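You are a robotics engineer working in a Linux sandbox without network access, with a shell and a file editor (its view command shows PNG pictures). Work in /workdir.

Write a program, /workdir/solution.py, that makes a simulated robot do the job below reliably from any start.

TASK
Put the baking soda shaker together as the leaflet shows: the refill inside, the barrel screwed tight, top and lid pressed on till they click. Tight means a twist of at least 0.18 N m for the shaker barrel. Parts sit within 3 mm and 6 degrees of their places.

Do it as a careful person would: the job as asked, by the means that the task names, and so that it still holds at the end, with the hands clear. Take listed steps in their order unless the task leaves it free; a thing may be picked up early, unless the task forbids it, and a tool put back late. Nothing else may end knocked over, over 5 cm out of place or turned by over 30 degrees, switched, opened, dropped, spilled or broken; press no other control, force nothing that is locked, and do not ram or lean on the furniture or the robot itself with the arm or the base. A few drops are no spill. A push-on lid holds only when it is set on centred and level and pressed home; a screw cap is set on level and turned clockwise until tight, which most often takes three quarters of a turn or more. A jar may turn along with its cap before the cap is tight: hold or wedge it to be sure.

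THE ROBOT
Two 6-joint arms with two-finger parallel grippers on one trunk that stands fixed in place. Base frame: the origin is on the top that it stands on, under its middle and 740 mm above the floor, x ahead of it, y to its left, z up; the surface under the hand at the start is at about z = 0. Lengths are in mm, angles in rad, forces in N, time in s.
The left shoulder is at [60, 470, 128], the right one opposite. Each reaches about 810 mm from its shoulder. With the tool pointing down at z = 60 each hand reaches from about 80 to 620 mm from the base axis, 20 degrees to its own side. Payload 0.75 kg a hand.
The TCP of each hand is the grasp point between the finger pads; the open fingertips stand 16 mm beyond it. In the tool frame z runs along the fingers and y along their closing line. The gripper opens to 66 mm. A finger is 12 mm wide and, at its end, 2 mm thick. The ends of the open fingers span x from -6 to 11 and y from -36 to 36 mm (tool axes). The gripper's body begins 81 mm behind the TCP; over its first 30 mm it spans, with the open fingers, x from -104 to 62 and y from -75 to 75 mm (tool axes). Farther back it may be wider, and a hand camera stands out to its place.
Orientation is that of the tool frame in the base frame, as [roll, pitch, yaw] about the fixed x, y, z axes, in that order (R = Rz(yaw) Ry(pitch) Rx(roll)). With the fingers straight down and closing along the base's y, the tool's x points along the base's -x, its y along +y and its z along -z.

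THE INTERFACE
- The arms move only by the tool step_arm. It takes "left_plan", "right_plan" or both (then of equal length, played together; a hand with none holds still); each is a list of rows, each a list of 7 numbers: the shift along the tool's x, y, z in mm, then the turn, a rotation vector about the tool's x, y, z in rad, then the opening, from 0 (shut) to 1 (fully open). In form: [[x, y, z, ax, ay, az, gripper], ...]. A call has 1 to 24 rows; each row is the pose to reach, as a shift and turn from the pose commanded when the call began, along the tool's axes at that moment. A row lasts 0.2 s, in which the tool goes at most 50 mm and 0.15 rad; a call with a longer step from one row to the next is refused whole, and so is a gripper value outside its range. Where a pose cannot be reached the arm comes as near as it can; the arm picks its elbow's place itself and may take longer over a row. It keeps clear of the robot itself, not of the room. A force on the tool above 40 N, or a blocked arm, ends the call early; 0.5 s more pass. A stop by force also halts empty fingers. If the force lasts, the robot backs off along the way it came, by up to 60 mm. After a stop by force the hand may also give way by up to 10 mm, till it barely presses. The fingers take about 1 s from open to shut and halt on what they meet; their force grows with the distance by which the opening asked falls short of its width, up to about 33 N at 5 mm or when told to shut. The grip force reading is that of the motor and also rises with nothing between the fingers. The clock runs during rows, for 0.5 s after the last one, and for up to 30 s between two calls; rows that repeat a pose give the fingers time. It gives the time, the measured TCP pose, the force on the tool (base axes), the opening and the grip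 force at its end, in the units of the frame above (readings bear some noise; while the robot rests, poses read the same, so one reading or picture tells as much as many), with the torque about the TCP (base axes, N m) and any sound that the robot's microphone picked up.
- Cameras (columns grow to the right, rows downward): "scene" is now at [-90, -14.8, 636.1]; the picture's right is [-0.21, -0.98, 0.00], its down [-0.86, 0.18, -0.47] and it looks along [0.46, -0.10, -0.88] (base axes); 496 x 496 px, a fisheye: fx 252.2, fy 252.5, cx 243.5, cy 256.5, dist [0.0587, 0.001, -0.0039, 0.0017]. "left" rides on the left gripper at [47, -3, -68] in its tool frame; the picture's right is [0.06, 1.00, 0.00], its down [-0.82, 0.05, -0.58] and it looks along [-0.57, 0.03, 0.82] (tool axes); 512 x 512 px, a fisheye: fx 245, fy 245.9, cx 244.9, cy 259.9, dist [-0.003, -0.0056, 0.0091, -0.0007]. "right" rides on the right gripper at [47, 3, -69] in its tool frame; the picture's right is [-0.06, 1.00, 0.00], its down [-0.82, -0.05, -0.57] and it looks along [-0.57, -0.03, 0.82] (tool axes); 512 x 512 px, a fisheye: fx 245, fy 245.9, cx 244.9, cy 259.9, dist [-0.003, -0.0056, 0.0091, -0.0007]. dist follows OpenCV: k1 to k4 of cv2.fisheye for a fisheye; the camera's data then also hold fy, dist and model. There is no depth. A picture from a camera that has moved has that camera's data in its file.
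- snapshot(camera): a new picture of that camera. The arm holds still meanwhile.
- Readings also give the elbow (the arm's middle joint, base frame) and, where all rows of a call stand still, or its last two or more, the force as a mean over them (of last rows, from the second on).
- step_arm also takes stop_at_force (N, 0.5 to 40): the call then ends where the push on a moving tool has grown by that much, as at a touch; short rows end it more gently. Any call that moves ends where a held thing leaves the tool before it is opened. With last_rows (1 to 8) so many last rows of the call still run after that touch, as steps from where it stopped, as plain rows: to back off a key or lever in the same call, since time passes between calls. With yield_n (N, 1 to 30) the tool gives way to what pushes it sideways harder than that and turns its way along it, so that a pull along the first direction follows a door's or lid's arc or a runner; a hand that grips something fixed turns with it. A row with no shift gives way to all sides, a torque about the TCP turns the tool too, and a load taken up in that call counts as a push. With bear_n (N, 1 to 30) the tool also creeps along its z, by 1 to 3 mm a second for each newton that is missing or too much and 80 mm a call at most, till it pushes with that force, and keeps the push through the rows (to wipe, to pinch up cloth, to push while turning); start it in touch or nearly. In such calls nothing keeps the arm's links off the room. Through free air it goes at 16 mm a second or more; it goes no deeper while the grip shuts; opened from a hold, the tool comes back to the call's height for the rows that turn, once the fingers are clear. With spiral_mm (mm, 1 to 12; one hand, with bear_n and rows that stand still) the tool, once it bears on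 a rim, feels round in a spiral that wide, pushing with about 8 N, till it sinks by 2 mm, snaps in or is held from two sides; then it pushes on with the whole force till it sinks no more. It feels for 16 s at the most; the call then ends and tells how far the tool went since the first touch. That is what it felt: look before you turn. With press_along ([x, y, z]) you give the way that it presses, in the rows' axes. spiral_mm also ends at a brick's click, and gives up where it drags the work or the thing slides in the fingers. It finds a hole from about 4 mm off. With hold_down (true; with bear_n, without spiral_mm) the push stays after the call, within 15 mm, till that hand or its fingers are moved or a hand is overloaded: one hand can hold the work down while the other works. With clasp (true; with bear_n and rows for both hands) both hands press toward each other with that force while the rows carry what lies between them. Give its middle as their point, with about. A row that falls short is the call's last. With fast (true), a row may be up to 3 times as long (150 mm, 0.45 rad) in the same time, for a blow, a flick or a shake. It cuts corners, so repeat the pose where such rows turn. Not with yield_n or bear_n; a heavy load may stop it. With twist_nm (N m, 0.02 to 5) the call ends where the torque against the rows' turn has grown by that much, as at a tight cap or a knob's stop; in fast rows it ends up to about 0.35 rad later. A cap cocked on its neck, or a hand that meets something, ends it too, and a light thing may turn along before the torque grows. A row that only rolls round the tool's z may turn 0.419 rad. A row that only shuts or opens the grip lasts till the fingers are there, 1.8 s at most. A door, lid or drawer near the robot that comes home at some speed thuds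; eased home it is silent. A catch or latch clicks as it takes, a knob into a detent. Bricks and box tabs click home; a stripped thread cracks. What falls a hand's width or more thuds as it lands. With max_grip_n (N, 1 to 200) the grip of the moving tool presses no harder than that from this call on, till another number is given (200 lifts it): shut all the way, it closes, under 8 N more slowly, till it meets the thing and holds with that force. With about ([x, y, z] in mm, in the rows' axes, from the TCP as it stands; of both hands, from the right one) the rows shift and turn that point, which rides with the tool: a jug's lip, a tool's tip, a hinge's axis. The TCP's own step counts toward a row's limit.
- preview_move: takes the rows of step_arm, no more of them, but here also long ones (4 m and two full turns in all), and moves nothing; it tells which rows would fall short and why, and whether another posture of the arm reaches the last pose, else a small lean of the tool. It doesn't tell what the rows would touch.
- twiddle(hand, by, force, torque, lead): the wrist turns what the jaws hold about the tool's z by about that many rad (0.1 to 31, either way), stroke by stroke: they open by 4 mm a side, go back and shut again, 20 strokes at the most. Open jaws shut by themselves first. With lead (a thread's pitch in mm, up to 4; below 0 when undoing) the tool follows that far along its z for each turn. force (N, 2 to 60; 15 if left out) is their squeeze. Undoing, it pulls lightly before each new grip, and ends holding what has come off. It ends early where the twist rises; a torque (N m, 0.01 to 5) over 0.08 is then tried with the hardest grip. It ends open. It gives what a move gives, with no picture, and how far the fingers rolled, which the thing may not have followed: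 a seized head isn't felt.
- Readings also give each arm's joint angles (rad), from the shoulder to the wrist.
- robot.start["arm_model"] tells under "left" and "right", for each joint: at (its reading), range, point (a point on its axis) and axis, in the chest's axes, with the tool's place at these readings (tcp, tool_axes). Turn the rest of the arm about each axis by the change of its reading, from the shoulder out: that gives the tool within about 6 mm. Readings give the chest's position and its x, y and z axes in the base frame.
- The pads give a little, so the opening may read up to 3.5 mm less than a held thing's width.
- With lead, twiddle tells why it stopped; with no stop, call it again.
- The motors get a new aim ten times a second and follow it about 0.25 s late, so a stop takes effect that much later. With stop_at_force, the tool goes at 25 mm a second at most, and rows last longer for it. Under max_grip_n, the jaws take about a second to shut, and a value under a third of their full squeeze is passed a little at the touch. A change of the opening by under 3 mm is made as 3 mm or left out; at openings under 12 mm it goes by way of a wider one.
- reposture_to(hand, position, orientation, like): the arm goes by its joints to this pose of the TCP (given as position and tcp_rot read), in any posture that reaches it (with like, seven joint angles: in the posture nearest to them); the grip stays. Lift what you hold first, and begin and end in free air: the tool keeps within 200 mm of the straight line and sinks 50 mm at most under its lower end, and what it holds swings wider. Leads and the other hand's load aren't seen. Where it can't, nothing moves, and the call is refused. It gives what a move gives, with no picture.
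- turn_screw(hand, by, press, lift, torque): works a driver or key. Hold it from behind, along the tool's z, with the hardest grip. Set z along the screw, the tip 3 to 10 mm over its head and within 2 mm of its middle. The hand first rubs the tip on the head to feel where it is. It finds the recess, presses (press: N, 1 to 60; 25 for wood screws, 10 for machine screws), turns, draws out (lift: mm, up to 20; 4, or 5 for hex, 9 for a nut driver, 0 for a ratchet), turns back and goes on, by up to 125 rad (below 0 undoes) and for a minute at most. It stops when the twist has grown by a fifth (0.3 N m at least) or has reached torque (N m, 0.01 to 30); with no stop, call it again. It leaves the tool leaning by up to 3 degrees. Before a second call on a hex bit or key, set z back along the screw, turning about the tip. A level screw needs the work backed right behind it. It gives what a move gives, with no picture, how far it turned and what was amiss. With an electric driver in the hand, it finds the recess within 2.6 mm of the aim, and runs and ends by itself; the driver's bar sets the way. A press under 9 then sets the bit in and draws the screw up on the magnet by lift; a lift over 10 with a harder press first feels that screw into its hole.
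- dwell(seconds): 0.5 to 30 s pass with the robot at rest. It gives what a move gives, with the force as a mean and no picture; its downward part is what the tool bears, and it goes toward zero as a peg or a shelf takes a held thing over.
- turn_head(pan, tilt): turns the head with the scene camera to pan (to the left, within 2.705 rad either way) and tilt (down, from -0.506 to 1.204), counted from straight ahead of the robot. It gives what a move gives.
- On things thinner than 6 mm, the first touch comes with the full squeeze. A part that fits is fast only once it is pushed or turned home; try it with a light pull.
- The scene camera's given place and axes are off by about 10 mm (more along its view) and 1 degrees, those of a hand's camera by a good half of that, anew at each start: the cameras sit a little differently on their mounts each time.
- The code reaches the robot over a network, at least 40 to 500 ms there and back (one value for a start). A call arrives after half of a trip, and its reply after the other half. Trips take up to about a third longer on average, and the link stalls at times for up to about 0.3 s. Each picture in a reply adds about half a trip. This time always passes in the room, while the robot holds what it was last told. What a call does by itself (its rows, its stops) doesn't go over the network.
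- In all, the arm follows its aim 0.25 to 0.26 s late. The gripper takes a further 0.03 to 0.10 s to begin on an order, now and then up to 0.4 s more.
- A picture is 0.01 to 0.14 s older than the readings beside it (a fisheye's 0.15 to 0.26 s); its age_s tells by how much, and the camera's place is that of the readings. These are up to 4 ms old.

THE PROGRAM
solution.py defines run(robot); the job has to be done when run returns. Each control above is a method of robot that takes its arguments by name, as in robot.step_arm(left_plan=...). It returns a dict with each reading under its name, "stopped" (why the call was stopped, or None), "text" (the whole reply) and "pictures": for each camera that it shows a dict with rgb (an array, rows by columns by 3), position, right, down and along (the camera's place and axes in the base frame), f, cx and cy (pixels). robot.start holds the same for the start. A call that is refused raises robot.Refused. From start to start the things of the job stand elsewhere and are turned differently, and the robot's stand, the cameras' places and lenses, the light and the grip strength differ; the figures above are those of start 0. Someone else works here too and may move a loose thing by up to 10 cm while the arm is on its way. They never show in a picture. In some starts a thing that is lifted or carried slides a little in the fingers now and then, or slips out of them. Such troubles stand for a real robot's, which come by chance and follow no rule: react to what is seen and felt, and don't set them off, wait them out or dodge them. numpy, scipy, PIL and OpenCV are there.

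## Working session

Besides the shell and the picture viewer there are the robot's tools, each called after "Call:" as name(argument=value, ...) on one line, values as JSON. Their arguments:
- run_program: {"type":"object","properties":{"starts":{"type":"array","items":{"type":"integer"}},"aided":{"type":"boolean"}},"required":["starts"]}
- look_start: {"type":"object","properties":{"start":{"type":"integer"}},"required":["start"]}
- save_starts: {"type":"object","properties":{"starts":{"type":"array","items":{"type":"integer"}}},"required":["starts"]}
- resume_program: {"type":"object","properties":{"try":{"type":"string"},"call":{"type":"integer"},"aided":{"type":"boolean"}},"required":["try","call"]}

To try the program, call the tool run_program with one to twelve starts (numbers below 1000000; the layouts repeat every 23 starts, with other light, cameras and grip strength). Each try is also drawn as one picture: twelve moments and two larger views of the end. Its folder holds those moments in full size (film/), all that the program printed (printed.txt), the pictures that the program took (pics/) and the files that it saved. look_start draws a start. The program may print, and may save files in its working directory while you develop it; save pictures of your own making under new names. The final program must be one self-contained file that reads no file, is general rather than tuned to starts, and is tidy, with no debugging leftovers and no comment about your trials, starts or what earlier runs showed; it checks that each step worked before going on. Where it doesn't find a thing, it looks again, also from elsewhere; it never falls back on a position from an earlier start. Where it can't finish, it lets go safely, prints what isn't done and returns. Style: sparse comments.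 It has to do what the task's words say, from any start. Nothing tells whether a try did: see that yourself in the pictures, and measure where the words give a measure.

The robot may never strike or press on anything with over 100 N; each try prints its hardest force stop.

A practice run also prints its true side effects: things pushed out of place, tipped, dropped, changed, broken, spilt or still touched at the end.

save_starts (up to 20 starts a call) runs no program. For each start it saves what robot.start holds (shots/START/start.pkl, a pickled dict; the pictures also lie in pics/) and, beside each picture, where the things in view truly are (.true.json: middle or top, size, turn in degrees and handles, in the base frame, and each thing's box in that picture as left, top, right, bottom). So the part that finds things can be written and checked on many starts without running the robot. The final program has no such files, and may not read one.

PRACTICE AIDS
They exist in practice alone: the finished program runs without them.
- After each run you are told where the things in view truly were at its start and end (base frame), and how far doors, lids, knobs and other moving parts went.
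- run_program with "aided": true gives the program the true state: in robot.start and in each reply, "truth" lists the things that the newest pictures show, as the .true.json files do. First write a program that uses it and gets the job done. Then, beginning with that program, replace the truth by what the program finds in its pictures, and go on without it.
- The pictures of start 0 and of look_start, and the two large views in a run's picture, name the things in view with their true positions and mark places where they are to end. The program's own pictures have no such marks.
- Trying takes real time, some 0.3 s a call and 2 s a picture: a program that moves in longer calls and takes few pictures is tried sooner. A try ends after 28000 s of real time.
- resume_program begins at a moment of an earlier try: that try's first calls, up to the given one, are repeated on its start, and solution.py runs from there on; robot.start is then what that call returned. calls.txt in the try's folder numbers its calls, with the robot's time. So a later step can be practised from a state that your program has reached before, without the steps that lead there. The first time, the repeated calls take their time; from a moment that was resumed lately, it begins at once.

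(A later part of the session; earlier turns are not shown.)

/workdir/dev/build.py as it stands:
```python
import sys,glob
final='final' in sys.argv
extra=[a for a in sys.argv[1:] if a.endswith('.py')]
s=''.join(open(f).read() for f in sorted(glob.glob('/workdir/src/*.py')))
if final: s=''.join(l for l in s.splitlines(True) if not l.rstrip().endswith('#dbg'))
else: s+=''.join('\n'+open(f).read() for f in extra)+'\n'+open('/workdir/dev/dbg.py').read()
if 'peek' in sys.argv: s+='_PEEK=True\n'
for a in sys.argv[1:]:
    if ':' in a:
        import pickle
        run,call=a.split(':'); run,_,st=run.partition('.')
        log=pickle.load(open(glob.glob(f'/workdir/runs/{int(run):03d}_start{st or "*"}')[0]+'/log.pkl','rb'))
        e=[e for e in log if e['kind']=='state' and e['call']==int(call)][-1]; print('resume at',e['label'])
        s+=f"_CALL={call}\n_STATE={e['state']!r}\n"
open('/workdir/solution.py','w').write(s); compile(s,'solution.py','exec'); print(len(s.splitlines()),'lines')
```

Call:
run_program(starts=[104,105,106,107,108,109,110,111,112,113,114,115])

```text
start 104: the program ran to its end; ended at 760 s after 434 calls; force stops 0; side effects: none; picture: runs/044_start104/film.png
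truly, at the start (base frame, mm): shaker cup middle [314.0, 41.0, 38.0], turned 176.0 degrees; baking soda refill middle [96.0, 162.0, 21.0], turned 86.0 degrees; shaker seal middle [326.0, 458.0, 13.0], turned 78.0 degrees; grip band middle [154.0, -15.0, 21.0], turned -137.0 degrees; lump sieve middle [306.0, -46.0, 17.0], turned 32.0 degrees; shaker barrel middle [207.0, 360.0, 38.0], turned 176.0 degrees; sprinkler top middle [283.0, -257.0, 25.0], turned -124.0 degrees; shaker lid middle [169.0, -108.0, 15.0], turned -140.0 degrees; shaker board middle [370.0, 80.0, 5.0], turned -90.0 degrees; shaker leaflet middle [677.0, 80.0, 133.0], turned -90.0 degrees
truly, at the end (base frame, mm): shaker cup middle [290.0, -2.0, 38.0], turned 162.0 degrees; baking soda refill middle [289.0, -2.0, 55.0], turned 37.0 degrees; shaker seal middle [290.0, -2.0, 53.0], turned 112.0 degrees; grip band middle [290.0, -2.0, 84.0], turned -100.0 degrees; lump sieve middle [289.0, -2.0, 115.0], turned -63.0 degrees; shaker barrel middle [290.0, -2.0, 86.0], turned -120.0 degrees; sprinkler top middle [290.0, -2.0, 119.0], turned 152.0 degrees; shaker lid middle [290.0, -2.0, 133.0], turned 4.0 degrees

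start 105: the program ran to its end; ended at 308 s after 229 calls; force stops 0; side effects: sh cup is still touched; picture: runs/044_start105/film.png
truly, at the start (base frame, mm): shaker cup middle [137.0, 156.0, 34.0], turned 2.0 degrees; baking soda refill middle [215.0, 370.0, 50.0], turned -179.0 degrees; shaker seal middle [251.0, 240.0, 13.0], turned 112.0 degrees; grip band middle [112.0, 55.0, 14.0], turned 138.0 degrees; lump sieve middle [156.0, -179.0, 14.0], turned 80.0 degrees; shaker barrel middle [150.0, 260.0, 35.0], turned 169.0 degrees; sprinkler top middle [211.0, -293.0, 25.0], turned 142.0 degrees; shaker lid middle [299.0, -3.0, 15.0], turned -142.0 degrees; shaker board middle [370.0, 30.0, 5.0], turned -90.0 degrees; shaker leaflet middle [677.0, 30.0, 133.0], turned -90.0 degrees
truly, at the end (base frame, mm): shaker cup middle [293.0, 482.0, 193.0], turned 178.0 degrees; baking soda refill middle [215.0, 370.0, 50.0], turned -179.0 degrees; shaker seal middle [251.0, 240.0, 13.0], turned 112.0 degrees; grip band middle [112.0, 55.0, 14.0], turned 138.0 degrees; lump sieve middle [156.0, -179.0, 14.0], turned 80.0 degrees; shaker barrel middle [150.0, 260.0, 35.0], turned 169.0 degrees; sprinkler top middle [211.0, -293.0, 25.0], turned 142.0 degrees; shaker lid middle [348.0, -109.0, 15.0], turned -152.0 degrees
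Stopped: the cup is no longer in the fingers. Not done: cup, refill, seal, barrel, band, sieve, top, lid.

start 106: the program ran to its end; ended at 603 s after 458 calls; force stops 0; side effects: none; picture: runs/044_start106/film.png
truly, at the start (base frame, mm): shaker cup middle [140.0, -233.0, 34.0], turned 19.0 degrees; baking soda refill middle [303.0, 105.0, 50.0], turned 51.0 degrees; shaker seal middle [306.0, 300.0, 13.0], turned 27.0 degrees; grip band middle [275.0, -363.0, 23.0], turned -64.0 degrees; lump sieve middle [190.0, 50.0, 17.0], turned 137.0 degrees; shaker barrel middle [150.0, 143.0, 35.0], turned -4.0 degrees; sprinkler top middle [249.0, -243.0, 25.0], turned -105.0 degrees; shaker lid middle [252.0, -104.0, 15.0], turned -154.0 degrees; shaker board middle [370.0, 30.0, 5.0], turned -90.0 degrees
truly, at the end (base frame, mm): shaker cup middle [208.0, 22.0, 38.0], turned 93.0 degrees; shaker seal middle [208.0, 22.0, 53.0], turned 77.0 degrees; grip band middle [209.0, 22.0, 84.0], turned -119.0 degrees; lump sieve middle [208.0, 22.0, 115.0], turned -89.0 degrees; shaker barrel middle [208.0, 22.0, 86.0], turned -178.0 degrees; sprinkler top middle [208.0, 22.0, 119.0], turned 173.0 degrees; shaker lid middle [208.0, 22.0, 133.0], turned 148.0 degrees

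start 107: the program ran to its end; ended at 807 s after 468 calls; force stops 0; side effects: none; picture: runs/044_start107/film.png
truly, at the start (base frame, mm): shaker cup middle [224.0, -26.0, 38.0], turned -8.0 degrees; baking soda refill middle [164.0, 124.0, 50.0], turned 166.0 degrees; shaker seal middle [233.0, 221.0, 13.0], turned 3.0 degrees; grip band middle [129.0, -95.0, 19.0], turned -116.0 degrees; lump sieve middle [289.0, 81.0, 17.0], turned -63.0 degrees; shaker barrel middle [117.0, 48.0, 29.0], turned -89.0 degrees; sprinkler top middle [303.0, -375.0, 25.0], turned 165.0 degrees; shaker lid middle [185.0, -312.0, 15.0], turned -66.0 degrees; shaker board middle [356.0, 8.0, 5.0], turned -91.0 degrees; shaker leaflet middle [677.0, 30.0, 133.0], turned -90.0 degrees
truly, at the end (base frame, mm): shaker cup middle [232.0, 0.0, 38.0], turned -13.0 degrees; baking soda refill middle [233.0, 1.0, 55.0], turned -99.0 degrees; shaker seal middle [232.0, 1.0, 53.0], turned 83.0 degrees; grip band middle [232.0, 0.0, 84.0], turned -148.0 degrees; lump sieve middle [231.0, 0.0, 115.0], turned 24.0 degrees; shaker barrel middle [232.0, 0.0, 86.0], turned -68.0 degrees; sprinkler top middle [232.0, 0.0, 119.0], turned 160.0 degrees; shaker lid middle [232.0, 0.0, 133.0], turned -149.0 degrees

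start 108: the program ran to its end; ended at 702 s after 422 calls; force stops 0; side effects: none; picture: runs/044_start108/film.png
truly, at the start (base frame, mm): shaker cup middle [220.0, -106.0, 38.0], turned 123.0 degrees; baking soda refill middle [318.0, -165.0, 50.0], turned 141.0 degrees; shaker seal middle [239.0, 242.0, 13.0], turned -96.0 degrees; grip band middle [230.0, -200.0, 23.0], turned -90.0 degrees; lump sieve middle [20.0, -143.0, 8.0], turned 169.0 degrees; shaker barrel middle [152.0, 153.0, 36.0], turned -51.0 degrees; sprinkler top middle [263.0, -291.0, 25.0], turned 75.0 degrees; shaker lid middle [177.0, 45.0, 15.0], turned 154.0 degrees; shaker board middle [370.0, -70.0, 5.0], turned -90.0 degrees
truly, at the end (base frame, mm): shaker cup middle [215.0, 6.0, 38.0], turned 108.0 degrees; shaker seal middle [214.0, 7.0, 53.0], turned -30.0 degrees; grip band middle [215.0, 5.0, 84.0], turned -179.0 degrees; shaker barrel middle [215.0, 6.0, 86.0], turned 26.0 degrees; sprinkler top middle [215.0, 6.0, 119.0], turned 3.0 degrees; shaker lid middle [215.0, 6.0, 133.0], turned -136.0 degrees

start 109: the program ran to its end; ended at 337 s after 246 calls; force stops 0; side effects: none; picture: runs/044_start109/film.png
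truly, at the start (base frame, mm): shaker cup middle [297.0, 128.0, 38.0], turned -170.0 degrees; baking soda refill middle [201.0, 96.0, 50.0], turned 71.0 degrees; shaker seal middle [207.0, 324.0, 13.0], turned 52.0 degrees; grip band middle [218.0, -153.0, 23.0], turned -114.0 degrees; lump sieve middle [40.0, -102.0, 8.0], turned -148.0 degrees; shaker barrel middle [311.0, 405.0, 38.0], turned 20.0 degrees; sprinkler top middle [293.0, -356.0, 25.0], turned 36.0 degrees; shaker lid middle [139.0, -66.0, 12.0], turned -157.0 degrees; shaker board middle [358.0, 10.0, 5.0], turned -90.0 degrees; shaker leaflet middle [677.0, 30.0, 133.0], turned -90.0 degrees
truly, at the end (base frame, mm): shaker cup middle [212.0, -37.0, 38.0], turned 165.0 degrees; baking soda refill middle [205.0, -62.0, 37.0], turned 165.0 degrees; shaker seal middle [207.0, -51.0, 38.0], turned 165.0 degrees; grip band middle [218.0, -153.0, 23.0], turned -114.0 degrees; lump sieve middle [40.0, -102.0, 8.0], turned -148.0 degrees; shaker barrel middle [199.0, -84.0, 38.0], turned 165.0 degrees; sprinkler top middle [293.0, -356.0, 25.0], turned 36.0 degrees; shaker lid middle [138.0, -66.0, 12.0], turned -157.0 degrees
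Stopped: no free way to [ 28. -17. 130.]. Not done: barrel, band, sieve, top, lid.

start 110: the program ran to its end; ended at 318 s after 217 calls; force stops 0; side effects: none; picture: runs/044_start110/film.png
truly, at the start (base frame, mm): shaker cup middle [222.0, 163.0, 38.0], turned 91.0 degrees; baking soda refill middle [168.0, 19.0, 50.0], turned 116.0 degrees; shaker seal middle [313.0, 143.0, 13.0], turned 119.0 degrees; grip band middle [284.0, -58.0, 23.0], turned 113.0 degrees; lump sieve middle [302.0, -148.0, 17.0], turned 133.0 degrees; shaker barrel middle [146.0, 246.0, 36.0], turned -86.0 degrees; sprinkler top middle [304.0, -329.0, 25.0], turned -77.0 degrees; shaker lid middle [53.0, -125.0, 6.0], turned 11.0 degrees; shaker board middle [360.0, 38.0, 5.0], turned -91.0 degrees; shaker leaflet middle [677.0, 30.0, 133.0], turned -90.0 degrees
truly, at the end (base frame, mm): shaker cup middle [267.0, -2.0, 38.0], turned 82.0 degrees; baking soda refill middle [104.0, 20.0, 22.0], turned 89.0 degrees; shaker seal middle [313.0, 143.0, 13.0], turned 119.0 degrees; grip band middle [203.0, -211.0, 23.0], turned 118.0 degrees; lump sieve middle [302.0, -148.0, 17.0], turned 133.0 degrees; shaker barrel middle [146.0, 246.0, 36.0], turned -86.0 degrees; sprinkler top middle [304.0, -329.0, 25.0], turned -77.0 degrees; shaker lid middle [53.0, -125.0, 6.0], turned 11.0 degrees
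Stopped: the refill or the cup is nowhere to be seen. Not done: refill, seal, barrel, band, sieve, top, lid.

start 111: the program ran to its end; ended at 785 s after 490 calls; force stops 1, the hardest at 68 N; side effects: none; picture: runs/044_start111/film.png
truly, at the start (base frame, mm): shaker cup middle [254.0, 125.0, 38.0], turned 15.0 degrees; baking soda refill middle [256.0, 251.0, 50.0], turned 135.0 degrees; shaker seal middle [306.0, 396.0, 13.0], turned -92.0 degrees; grip band middle [280.0, 0.0, 23.0], turned -22.0 degrees; lump sieve middle [197.0, -228.0, 17.0], turned 31.0 degrees; shaker barrel middle [218.0, 374.0, 38.0], turned -32.0 degrees; sprinkler top middle [298.0, -173.0, 25.0], turned 11.0 degrees; shaker lid middle [109.0, 76.0, 6.0], turned -167.0 degrees; shaker board middle [357.0, 84.0, 5.0], turned -92.0 degrees; shaker leaflet middle [677.0, 80.0, 133.0], turned -90.0 degrees
truly, at the end (base frame, mm): shaker cup middle [217.0, -7.0, 38.0], turned 9.0 degrees; shaker seal middle [217.0, -6.0, 53.0], turned -21.0 degrees; grip band middle [217.0, -6.0, 84.0], turned -70.0 degrees; shaker barrel middle [217.0, -7.0, 86.0], turned 24.0 degrees; sprinkler top middle [217.0, -7.0, 119.0], turned -71.0 degrees; shaker lid middle [217.0, -7.0, 133.0], turned -165.0 degrees

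start 112: the program ran to its end; ended at 595 s after 451 calls; force stops 0; side effects: none; picture: runs/044_start112/film.png
truly, at the start (base frame, mm): shaker cup middle [172.0, 140.0, 38.0], turned 76.0 degrees; baking soda refill middle [89.0, 265.0, 21.0], turned 85.0 degrees; shaker seal middle [311.0, 191.0, 13.0], turned 84.0 degrees; grip band middle [250.0, 27.0, 23.0], turned -111.0 degrees; lump sieve middle [309.0, -159.0, 17.0], turned -78.0 degrees; shaker barrel middle [254.0, 344.0, 38.0], turned -141.0 degrees; sprinkler top middle [285.0, -310.0, 25.0], turned 76.0 degrees; shaker lid middle [158.0, 55.0, 13.0], turned 174.0 degrees; shaker board middle [370.0, 30.0, 5.0], turned -90.0 degrees; shaker leaflet middle [677.0, 30.0, 133.0], turned -90.0 degrees
truly, at the end (base frame, mm): shaker cup middle [287.0, 0.0, 38.0], turned -18.0 degrees; shaker seal middle [287.0, 1.0, 53.0], turned 143.0 degrees; grip band middle [287.0, 1.0, 84.0], turned -7.0 degrees; shaker barrel middle [287.0, 0.0, 86.0], turned -98.0 degrees; sprinkler top middle [287.0, 0.0, 119.0], turned -1.0 degrees; shaker lid middle [287.0, 0.0, 133.0], turned -151.0 degrees

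start 113: the program ran to its end; ended at 651 s after 493 calls; force stops 0; side effects: none; picture: runs/044_start113/film.png
truly, at the start (base frame, mm): shaker cup middle [153.0, 47.0, 36.0], turned 31.0 degrees; baking soda refill middle [289.0, 354.0, 50.0], turned -165.0 degrees; shaker seal middle [103.0, 169.0, 4.0], turned 29.0 degrees; grip band middle [212.0, -82.0, 23.0], turned -179.0 degrees; lump sieve middle [309.0, 151.0, 17.0], turned -129.0 degrees; shaker barrel middle [257.0, 263.0, 38.0], turned 25.0 degrees; sprinkler top middle [178.0, -212.0, 25.0], turned -10.0 degrees; shaker lid middle [319.0, -199.0, 15.0], turned 97.0 degrees; shaker board middle [370.0, 30.0, 5.0], turned -90.0 degrees; shaker leaflet middle [677.0, 30.0, 133.0], turned -90.0 degrees
truly, at the end (base frame, mm): shaker cup middle [213.0, 0.0, 38.0], turned -60.0 degrees; shaker seal middle [213.0, 1.0, 53.0], turned 123.0 degrees; grip band middle [213.0, 0.0, 84.0], turned 79.0 degrees; lump sieve middle [213.0, -1.0, 115.0], turned -47.0 degrees; shaker barrel middle [213.0, 0.0, 86.0], turned 83.0 degrees; sprinkler top middle [213.0, 0.0, 119.0], turned -108.0 degrees; shaker lid middle [213.0, 0.0, 133.0], turned 21.0 degrees

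start 114: the program ran to its end; ended at 590 s after 432 calls; force stops 0; side effects: none; picture: runs/044_start114/film.png
truly, at the start (base frame, mm): shaker cup middle [310.0, -209.0, 38.0], turned -104.0 degrees; baking soda refill middle [15.0, 157.0, 41.0], turned 10.0 degrees; shaker seal middle [269.0, 186.0, 13.0], turned 155.0 degrees; grip band middle [199.0, -343.0, 23.0], turned 96.0 degrees; lump sieve middle [310.0, -110.0, 17.0], turned -161.0 degrees; shaker barrel middle [296.0, 25.0, 38.0], turned -14.0 degrees; sprinkler top middle [145.0, -186.0, 21.0], turned 24.0 degrees; shaker lid middle [147.0, 2.0, 11.0], turned -160.0 degrees; shaker board middle [370.0, -20.0, 5.0], turned -90.0 degrees
truly, at the end (base frame, mm): shaker cup middle [211.0, -1.0, 38.0], turned -62.0 degrees; shaker seal middle [212.0, 0.0, 53.0], turned -142.0 degrees; grip band middle [211.0, -1.0, 84.0], turned 23.0 degrees; shaker barrel middle [211.0, -1.0, 86.0], turned 19.0 degrees; sprinkler top middle [211.0, -1.0, 119.0], turned -12.0 degrees; shaker lid middle [211.0, -1.0, 133.0], turned -139.0 degrees

start 115: the program ran to its end; ended at 589 s after 430 calls; force stops 0; side effects: none; picture: runs/044_start115/film.png
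truly, at the start (base frame, mm): shaker cup middle [171.0, 228.0, 38.0], turned 101.0 degrees; baking soda refill middle [218.0, -161.0, 50.0], turned 105.0 degrees; shaker seal middle [297.0, 363.0, 13.0], turned 167.0 degrees; grip band middle [147.0, -49.0, 20.0], turned 49.0 degrees; lump sieve middle [314.0, 83.0, 17.0], turned 38.0 degrees; shaker barrel middle [130.0, 107.0, 29.0], turned -39.0 degrees; sprinkler top middle [225.0, -271.0, 25.0], turned 156.0 degrees; shaker lid middle [142.0, -140.0, 11.0], turned -18.0 degrees
truly, at the end (base frame, mm): shaker cup middle [210.0, 13.0, 38.0], turned 5.0 degrees; baking soda refill middle [211.0, 12.0, 55.0], turned -9.0 degrees; shaker seal middle [210.0, 14.0, 53.0], turned -158.0 degrees; grip band middle [210.0, 12.0, 84.0], turned 25.0 degrees; lump sieve middle [210.0, 13.0, 115.0], turned 123.0 degrees; shaker barrel middle [210.0, 13.0, 86.0], turned -33.0 degrees; sprinkler top middle [210.0, 13.0, 119.0], turned 75.0 degrees; shaker lid middle [210.0, 13.0, 133.0], turned 133.0 degrees
```

```bash
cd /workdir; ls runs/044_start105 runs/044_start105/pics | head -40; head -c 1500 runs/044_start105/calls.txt
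```

```text
runs/044_start105:
calls.txt
film
film.png
pics
printed.txt
solution.py

runs/044_start105/pics:
000_left.json
000_left.png
000_right.json
000_right.png
000_scene.json
000_scene.png
002_left.json
002_left.png
004_right.json
004_right.png
008_scene.json
008_scene.png
013_right.json
013_right.png
015_right.json
015_right.png
018_right.json
018_right.png
021_right.json
021_right.png
025_right.json
025_right.png
029_right.json
029_right.png
042_left.json
042_left.png
044_left.json
044_left.png
047_left.json
047_left.png
049_left.json
1 1.5 s reposture_to
2 1.6 s snapshot
3 3.5 s reposture_to
4 3.5 s snapshot
5 4.5 s reposture_to
6 5.5 s turn_head
7 5.6 s snapshot
8 10.3 s reposture_to
9 13.3 s step_arm
10 14.1 s step_arm
11 14.1 s snapshot
12 15.4 s step_arm
13 15.5 s snapshot
14 16.6 s step_arm
15 17.3 s step_arm
16 17.4 s snapshot
17 18.8 s step_arm
18 18.9 s snapshot
19 20.7 s step_arm
20 21.5 s step_arm
21 22.8 s step_arm
22 22.9 s snapshot
23 24.6 s step_arm
24 25.4 s step_arm
25 25.5 s snapshot
26 26.9 s step_arm
27 28.1 s step_arm
28 29.5 s step_arm
29 30.8 s step_arm
30 33.5 s step_arm
31 34.2 s step_arm
32 35.0 s reposture_to
33 40.4 s step_arm
34 42.2 s step_arm
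35 43.0 s step_arm
36 43.0 s snapshot
37 44.8 s step_arm
38 44.8 s snapshot
39 46.0 s step_arm
40 46.1 s snapshot
41 47.9 s step_arm
42 47.9 s snapshot
43 49.6 s step_arm
44 50.4 s step_arm
45 51.8 s step_arm
46 51.8 s snapshot
47 56.5 s step_arm
48 57.2 s step_arm
49 57.3 s snapshot
50 58.9 s step_arm
51 60.2 s step_arm
52 61.2 s step_arm
53 62.2 s step_arm
54 63.5 s step_arm
55 66.7 s step_arm
56 67.5 s step_arm
57 68.2 s reposture_to
58 69.3 s turn_head
59 69.3 s snapshot
60 73.8 s reposture_to
61 79.2 s step_arm
62 80.2 s step_arm
63 81.0 s step_arm
64 81.0 s snapshot
65 82.9 s step_arm
66 82.9 s snapshot
67 86.8 s step_arm
68 86.9 s snapshot
69 88.7 s step_arm
70 88.7 s snapshot
71 90.3 s step_arm
72 90.4 s snapshot
73 92.1 s step_arm
74 92.1 s snapshot
75 93.6 s step_arm
76 93.7 s snapshot
77 97.7 s step_arm
78 97.7 s snapshot
79 9
```

View /workdir/runs/044_start105/film.png

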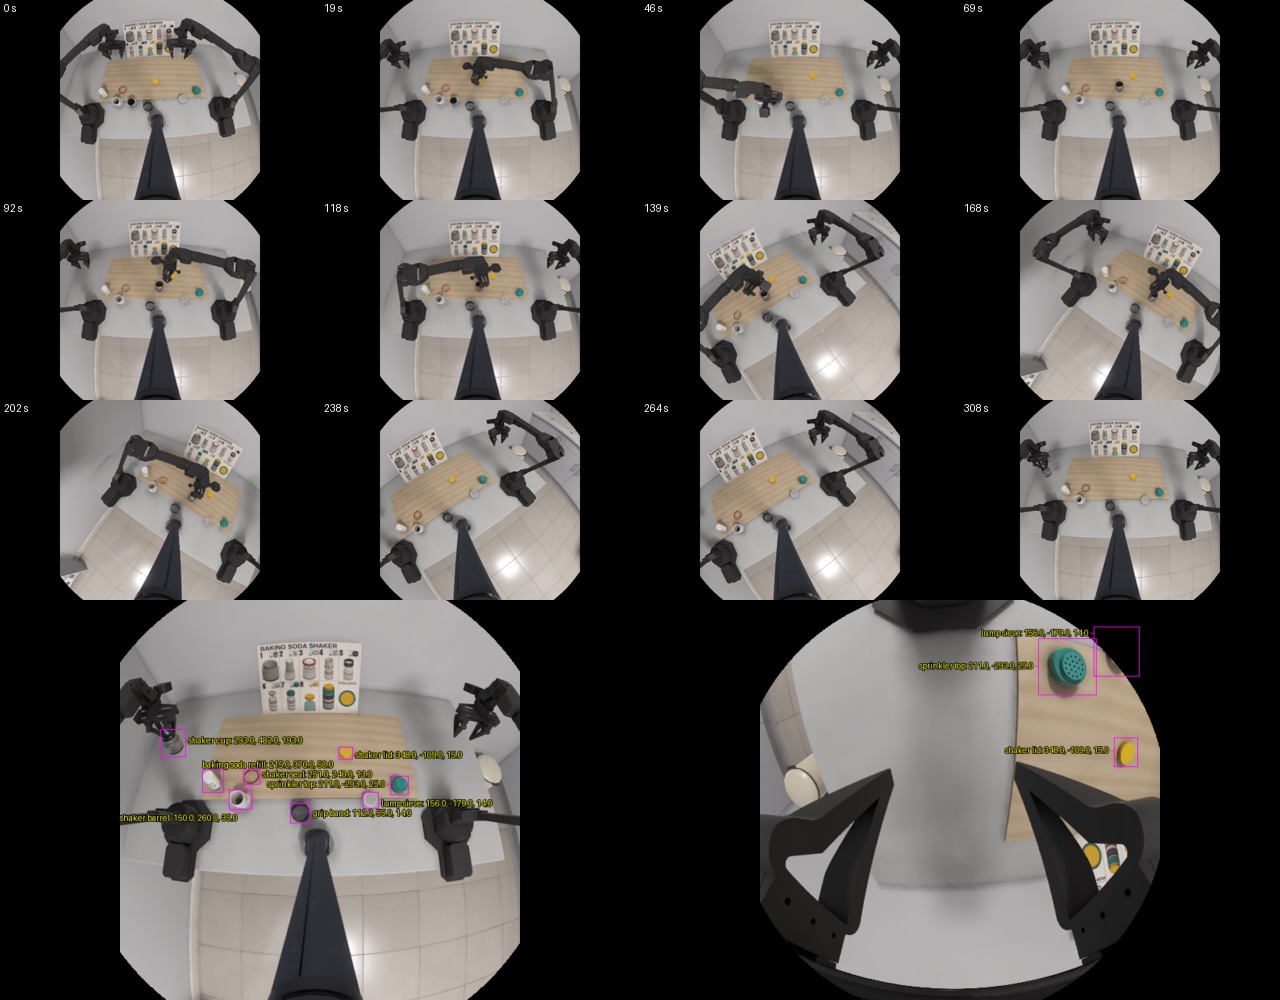

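View /workdir/runs/044_start109/film.png

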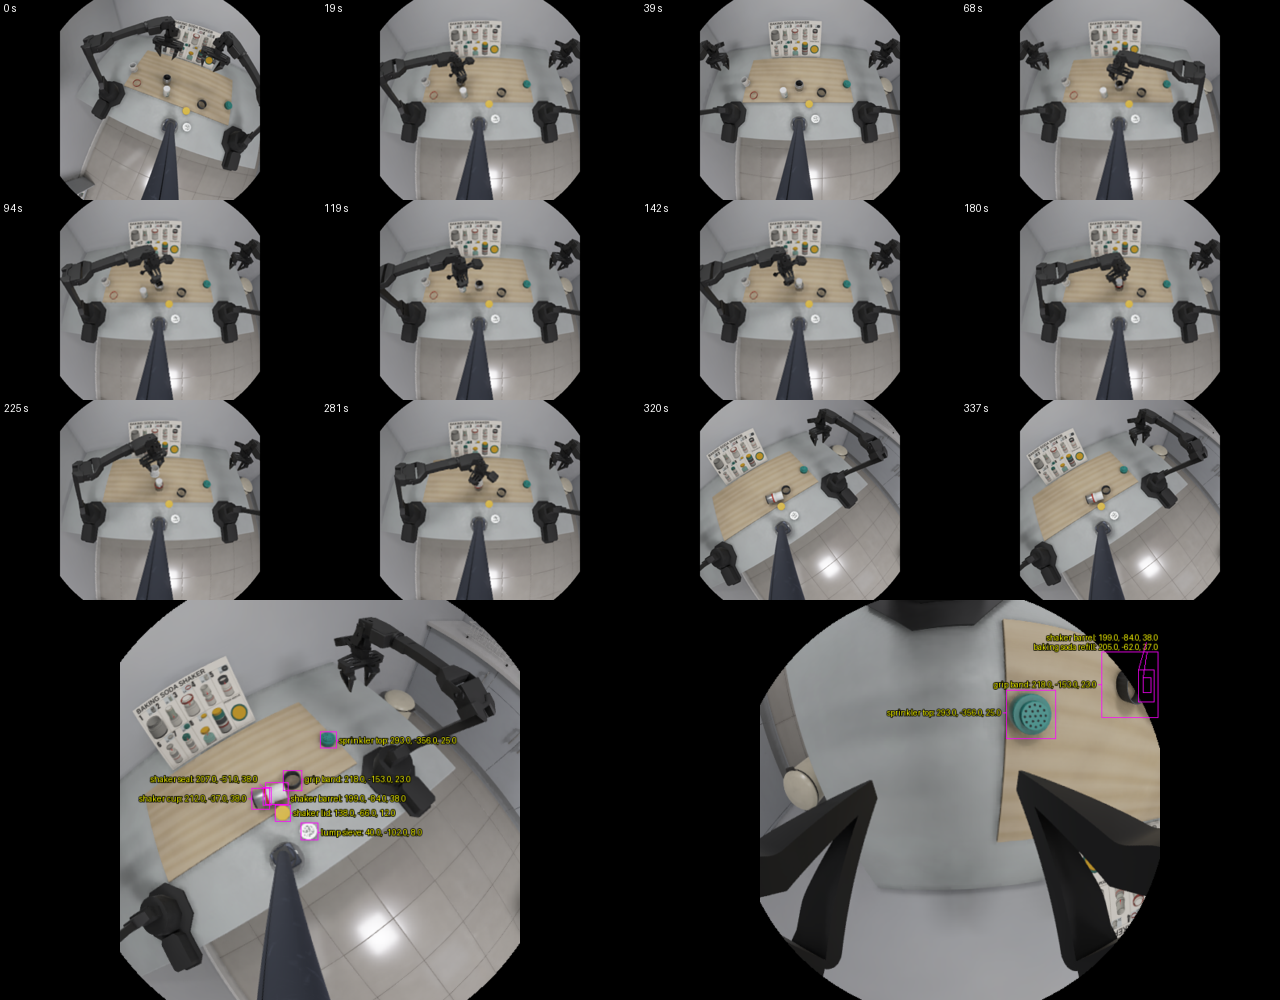

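View /workdir/runs/044_start110/film.png

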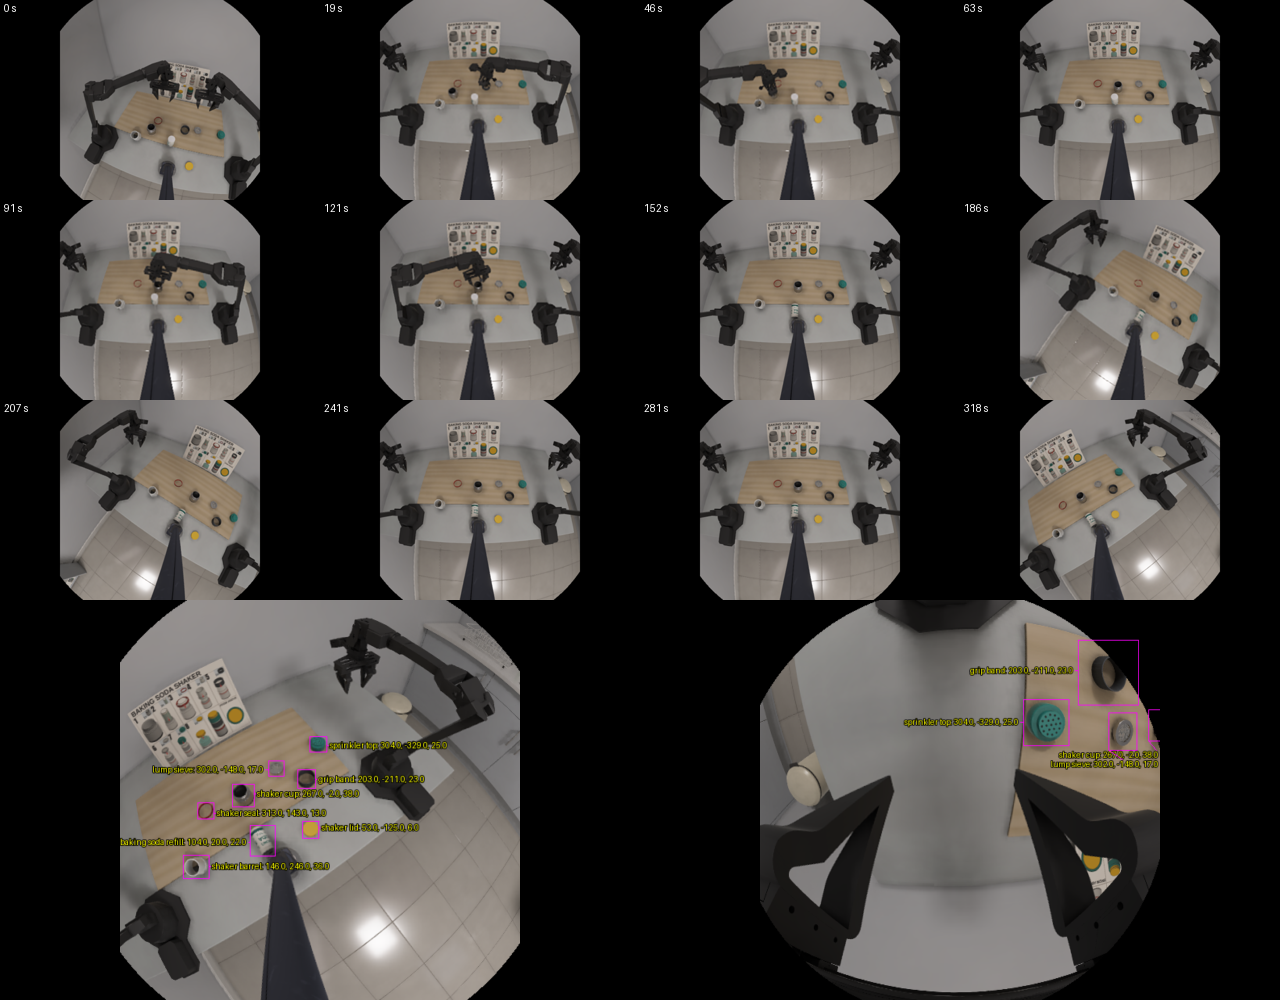

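```bash
cd /workdir; cat > dev/pics.py <<'EOF'
import sys,glob,cv2,os,numpy as np
run,st=sys.argv[1].split('.'); d=f'/workdir/runs/{int(run):03d}_start{st}/pics'
a,b=int(sys.argv[2]),int(sys.argv[3]); S=int(sys.argv[4]) if len(sys.argv)>4 else 320
fs=[f for f in sorted(glob.glob(d+'/*.png')) if a<=int(os.path.basename(f)[:3])<=b]
ims=[]
for f in fs:
    im=cv2.resize(cv2.imread(f),(S,S),interpolation=cv2.INTER_AREA); im=(255*(im/255.)**0.8).astype(np.uint8); cv2.putText(im,os.path.basename(f)[:-4],(4,16),0,0.55,(0,255,255),2); ims.append(im)
c=1600//S; r=(len(ims)+c-1)//c; M=np.zeros((r*S,c*S,3),np.uint8)
for i,im in enumerate(ims): M[i//c*S:(i//c+1)*S,i%c*S:(i%c+1)*S]=im
cv2.imwrite(sys.argv[5] if len(sys.argv)>5 else '/tmp/a.png',M); print(len(ims))
EOF
for s in 105 109 110; do ls runs/044_start$s/pics | grep png | tr '\n' ' ' | sed 's/.png//g'; echo; echo; done; python3 dev/build.py
```

```text
000_left 000_right 000_scene 002_left 004_right 008_scene 013_right 015_right 018_right 021_right 025_right 029_right 042_left 044_left 047_left 049_left 054_left 058_left 070_scene 076_right 078_right 081_right 083_right 085_right 088_right 090_right 093_right 095_right 104_left 106_left 109_left 111_left 113_left 115_left 122_scene 127_left 129_left 132_left 134_left 136_left 138_left 145_scene 149_right 152_right 156_right 159_right 162_right 166_right 169_right 172_right 180_scene 184_left 189_left 193_left 196_left 203_scene 206_left 214_scene 216_scene 219_left 222_left 231_scene 233_scene 235_scene 239_right 243_right 246_right 248_right 250_right 253_right 

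000_left 000_right 000_scene 002_left 004_right 008_scene 012_left 014_left 016_left 019_left 023_left 027_left 039_scene 045_right 047_right 050_right 052_right 054_right 057_right 059_right 062_right 064_right 073_left 075_left 078_left 080_left 082_left 085_left 087_left 090_left 094_left 096_left 098_left 101_left 105_left 110_left 114_left 116_left 126_left 129_left 131_left 134_left 136_left 140_left 145_left 148_left 150_left 152_left 154_left 161_left 163_left 178_left 182_left 186_left 189_left 191_left 193_left 197_left 202_left 205_left 207_left 209_left 211_left 213_left 216_left 233_left 250_left 258_scene 262_scene 266_scene 270_scene 274_scene 278_scene 

000_left 000_right 000_scene 002_left 004_right 008_scene 013_right 015_right 017_right 020_right 024_right 029_right 042_left 044_left 046_left 048_left 053_left 057_left 069_scene 075_right 077_right 080_right 082_right 084_right 087_right 089_right 092_right 094_right 104_left 106_left 109_left 111_left 113_left 115_left 118_left 123_left 125_left 129_left 133_left 136_left 140_left 150_scene 153_left 160_scene 164_right 167_right 176_scene 180_left 187_scene 189_scene 191_scene 194_left 201_right 208_scene 210_scene 212_scene 216_left 223_right 230_scene 232_scene 234_scene 238_left 245_right 

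1733 lines
```

Call:
run_program(starts=[105,109,110,111], aided=true)

```text
start 105: the program ran to its end; ended at 299 s after 238 calls; force stops 0; side effects: none; picture: runs/045_start105/film.png
truly, at the start (base frame, mm): shaker cup middle [137.0, 156.0, 34.0], turned 2.0 degrees; baking soda refill middle [215.0, 370.0, 50.0], turned -179.0 degrees; shaker seal middle [251.0, 240.0, 13.0], turned 112.0 degrees; grip band middle [112.0, 55.0, 14.0], turned 138.0 degrees; lump sieve middle [156.0, -179.0, 14.0], turned 80.0 degrees; shaker barrel middle [150.0, 260.0, 35.0], turned 169.0 degrees; sprinkler top middle [211.0, -293.0, 25.0], turned 142.0 degrees; shaker lid middle [299.0, -3.0, 15.0], turned -142.0 degrees; shaker board middle [370.0, 30.0, 5.0], turned -90.0 degrees; shaker leaflet middle [677.0, 30.0, 133.0], turned -90.0 degrees
truly, at the end (base frame, mm): shaker cup middle [238.0, 7.0, 38.0], turned 144.0 degrees; baking soda refill middle [215.0, 370.0, 50.0], turned -179.0 degrees; shaker seal middle [251.0, 240.0, 13.0], turned 112.0 degrees; grip band middle [112.0, 55.0, 14.0], turned 138.0 degrees; lump sieve middle [156.0, -179.0, 14.0], turned 80.0 degrees; shaker barrel middle [150.0, 260.0, 35.0], turned 169.0 degrees; sprinkler top middle [211.0, -293.0, 25.0], turned 142.0 degrees; shaker lid middle [348.0, -109.0, 15.0], turned -152.0 degrees
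Stopped: the cup is not where it was. Not done: cup, refill, seal, barrel, band, sieve, top, lid.
real 358 cpu 56

start 109: the program ran to its end; ended at 830 s after 597 calls; force stops 0; side effects: none; picture: runs/045_start109/film.png
truly, at the start (base frame, mm): shaker cup middle [297.0, 128.0, 38.0], turned -170.0 degrees; baking soda refill middle [201.0, 96.0, 50.0], turned 71.0 degrees; shaker seal middle [207.0, 324.0, 13.0], turned 52.0 degrees; grip band middle [218.0, -153.0, 23.0], turned -114.0 degrees; lump sieve middle [40.0, -102.0, 8.0], turned -148.0 degrees; shaker barrel middle [311.0, 405.0, 38.0], turned 20.0 degrees; sprinkler top middle [293.0, -356.0, 25.0], turned 36.0 degrees; shaker lid middle [139.0, -66.0, 12.0], turned -157.0 degrees; shaker board middle [358.0, 10.0, 5.0], turned -90.0 degrees; shaker leaflet middle [677.0, 30.0, 133.0], turned -90.0 degrees
truly, at the end (base frame, mm): shaker cup middle [210.0, 44.0, 39.0], turned -129.0 degrees; baking soda refill middle [193.0, 58.0, 37.0], turned -129.0 degrees; shaker seal middle [199.0, 54.0, 38.0], turned 54.0 degrees; grip band middle [173.0, 75.0, 39.0], turned -128.0 degrees; lump sieve middle [74.0, 145.0, 8.0], turned 17.0 degrees; shaker barrel middle [173.0, 74.0, 39.0], turned -124.0 degrees; sprinkler top middle [350.0, -126.0, 25.0], turned 10.0 degrees; shaker lid middle [138.0, -65.0, 12.0], turned -157.0 degrees
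Stopped: the shaker is not where it was. Not done: top, lid.
real 2054 cpu 214

start 110: the program ran to its end; ended at 532 s after 416 calls; force stops 0; side effects: none; picture: runs/045_start110/film.png
truly, at the start (base frame, mm): shaker cup middle [222.0, 163.0, 38.0], turned 91.0 degrees; baking soda refill middle [168.0, 19.0, 50.0], turned 116.0 degrees; shaker seal middle [313.0, 143.0, 13.0], turned 119.0 degrees; grip band middle [284.0, -58.0, 23.0], turned 113.0 degrees; lump sieve middle [302.0, -148.0, 17.0], turned 133.0 degrees; shaker barrel middle [146.0, 246.0, 36.0], turned -86.0 degrees; sprinkler top middle [304.0, -329.0, 25.0], turned -77.0 degrees; shaker lid middle [53.0, -125.0, 6.0], turned 11.0 degrees; shaker board middle [360.0, 38.0, 5.0], turned -91.0 degrees; shaker leaflet middle [677.0, 30.0, 133.0], turned -90.0 degrees
truly, at the end (base frame, mm): shaker cup middle [269.0, 1.0, 38.0], turned 61.0 degrees; baking soda refill middle [269.0, 2.0, 55.0], turned -144.0 degrees; shaker seal middle [270.0, 2.0, 53.0], turned -164.0 degrees; grip band middle [270.0, 2.0, 84.0], turned 26.0 degrees; lump sieve middle [269.0, 1.0, 115.0], turned 55.0 degrees; shaker barrel middle [269.0, 1.0, 86.0], turned -67.0 degrees; sprinkler top middle [269.0, 1.0, 119.0], turned -144.0 degrees; shaker lid middle [269.0, 1.0, 133.0], turned -60.0 degrees
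real 763 cpu 69

start 111: the program ran to its end; ended at 773 s after 480 calls; force stops 0; side effects: none; picture: runs/045_start111/film.png
truly, at the start (base frame, mm): shaker cup middle [254.0, 125.0, 38.0], turned 15.0 degrees; baking soda refill middle [256.0, 251.0, 50.0], turned 135.0 degrees; shaker seal middle [306.0, 396.0, 13.0], turned -92.0 degrees; grip band middle [280.0, 0.0, 23.0], turned -22.0 degrees; lump sieve middle [197.0, -228.0, 17.0], turned 31.0 degrees; shaker barrel middle [218.0, 374.0, 38.0], turned -32.0 degrees; sprinkler top middle [298.0, -173.0, 25.0], turned 11.0 degrees; shaker lid middle [109.0, 76.0, 6.0], turned -167.0 degrees; shaker board middle [357.0, 84.0, 5.0], turned -92.0 degrees; shaker leaflet middle [677.0, 80.0, 133.0], turned -90.0 degrees
truly, at the end (base frame, mm): shaker cup middle [208.0, -5.0, 38.0], turned -7.0 degrees; shaker seal middle [207.0, -5.0, 53.0], turned 75.0 degrees; grip band middle [208.0, -6.0, 84.0], turned 74.0 degrees; shaker barrel middle [208.0, -5.0, 86.0], turned 12.0 degrees; sprinkler top middle [208.0, -5.0, 119.0], turned -72.0 degrees; shaker lid middle [208.0, -5.0, 133.0], turned -168.0 degrees
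real 987 cpu 75
```

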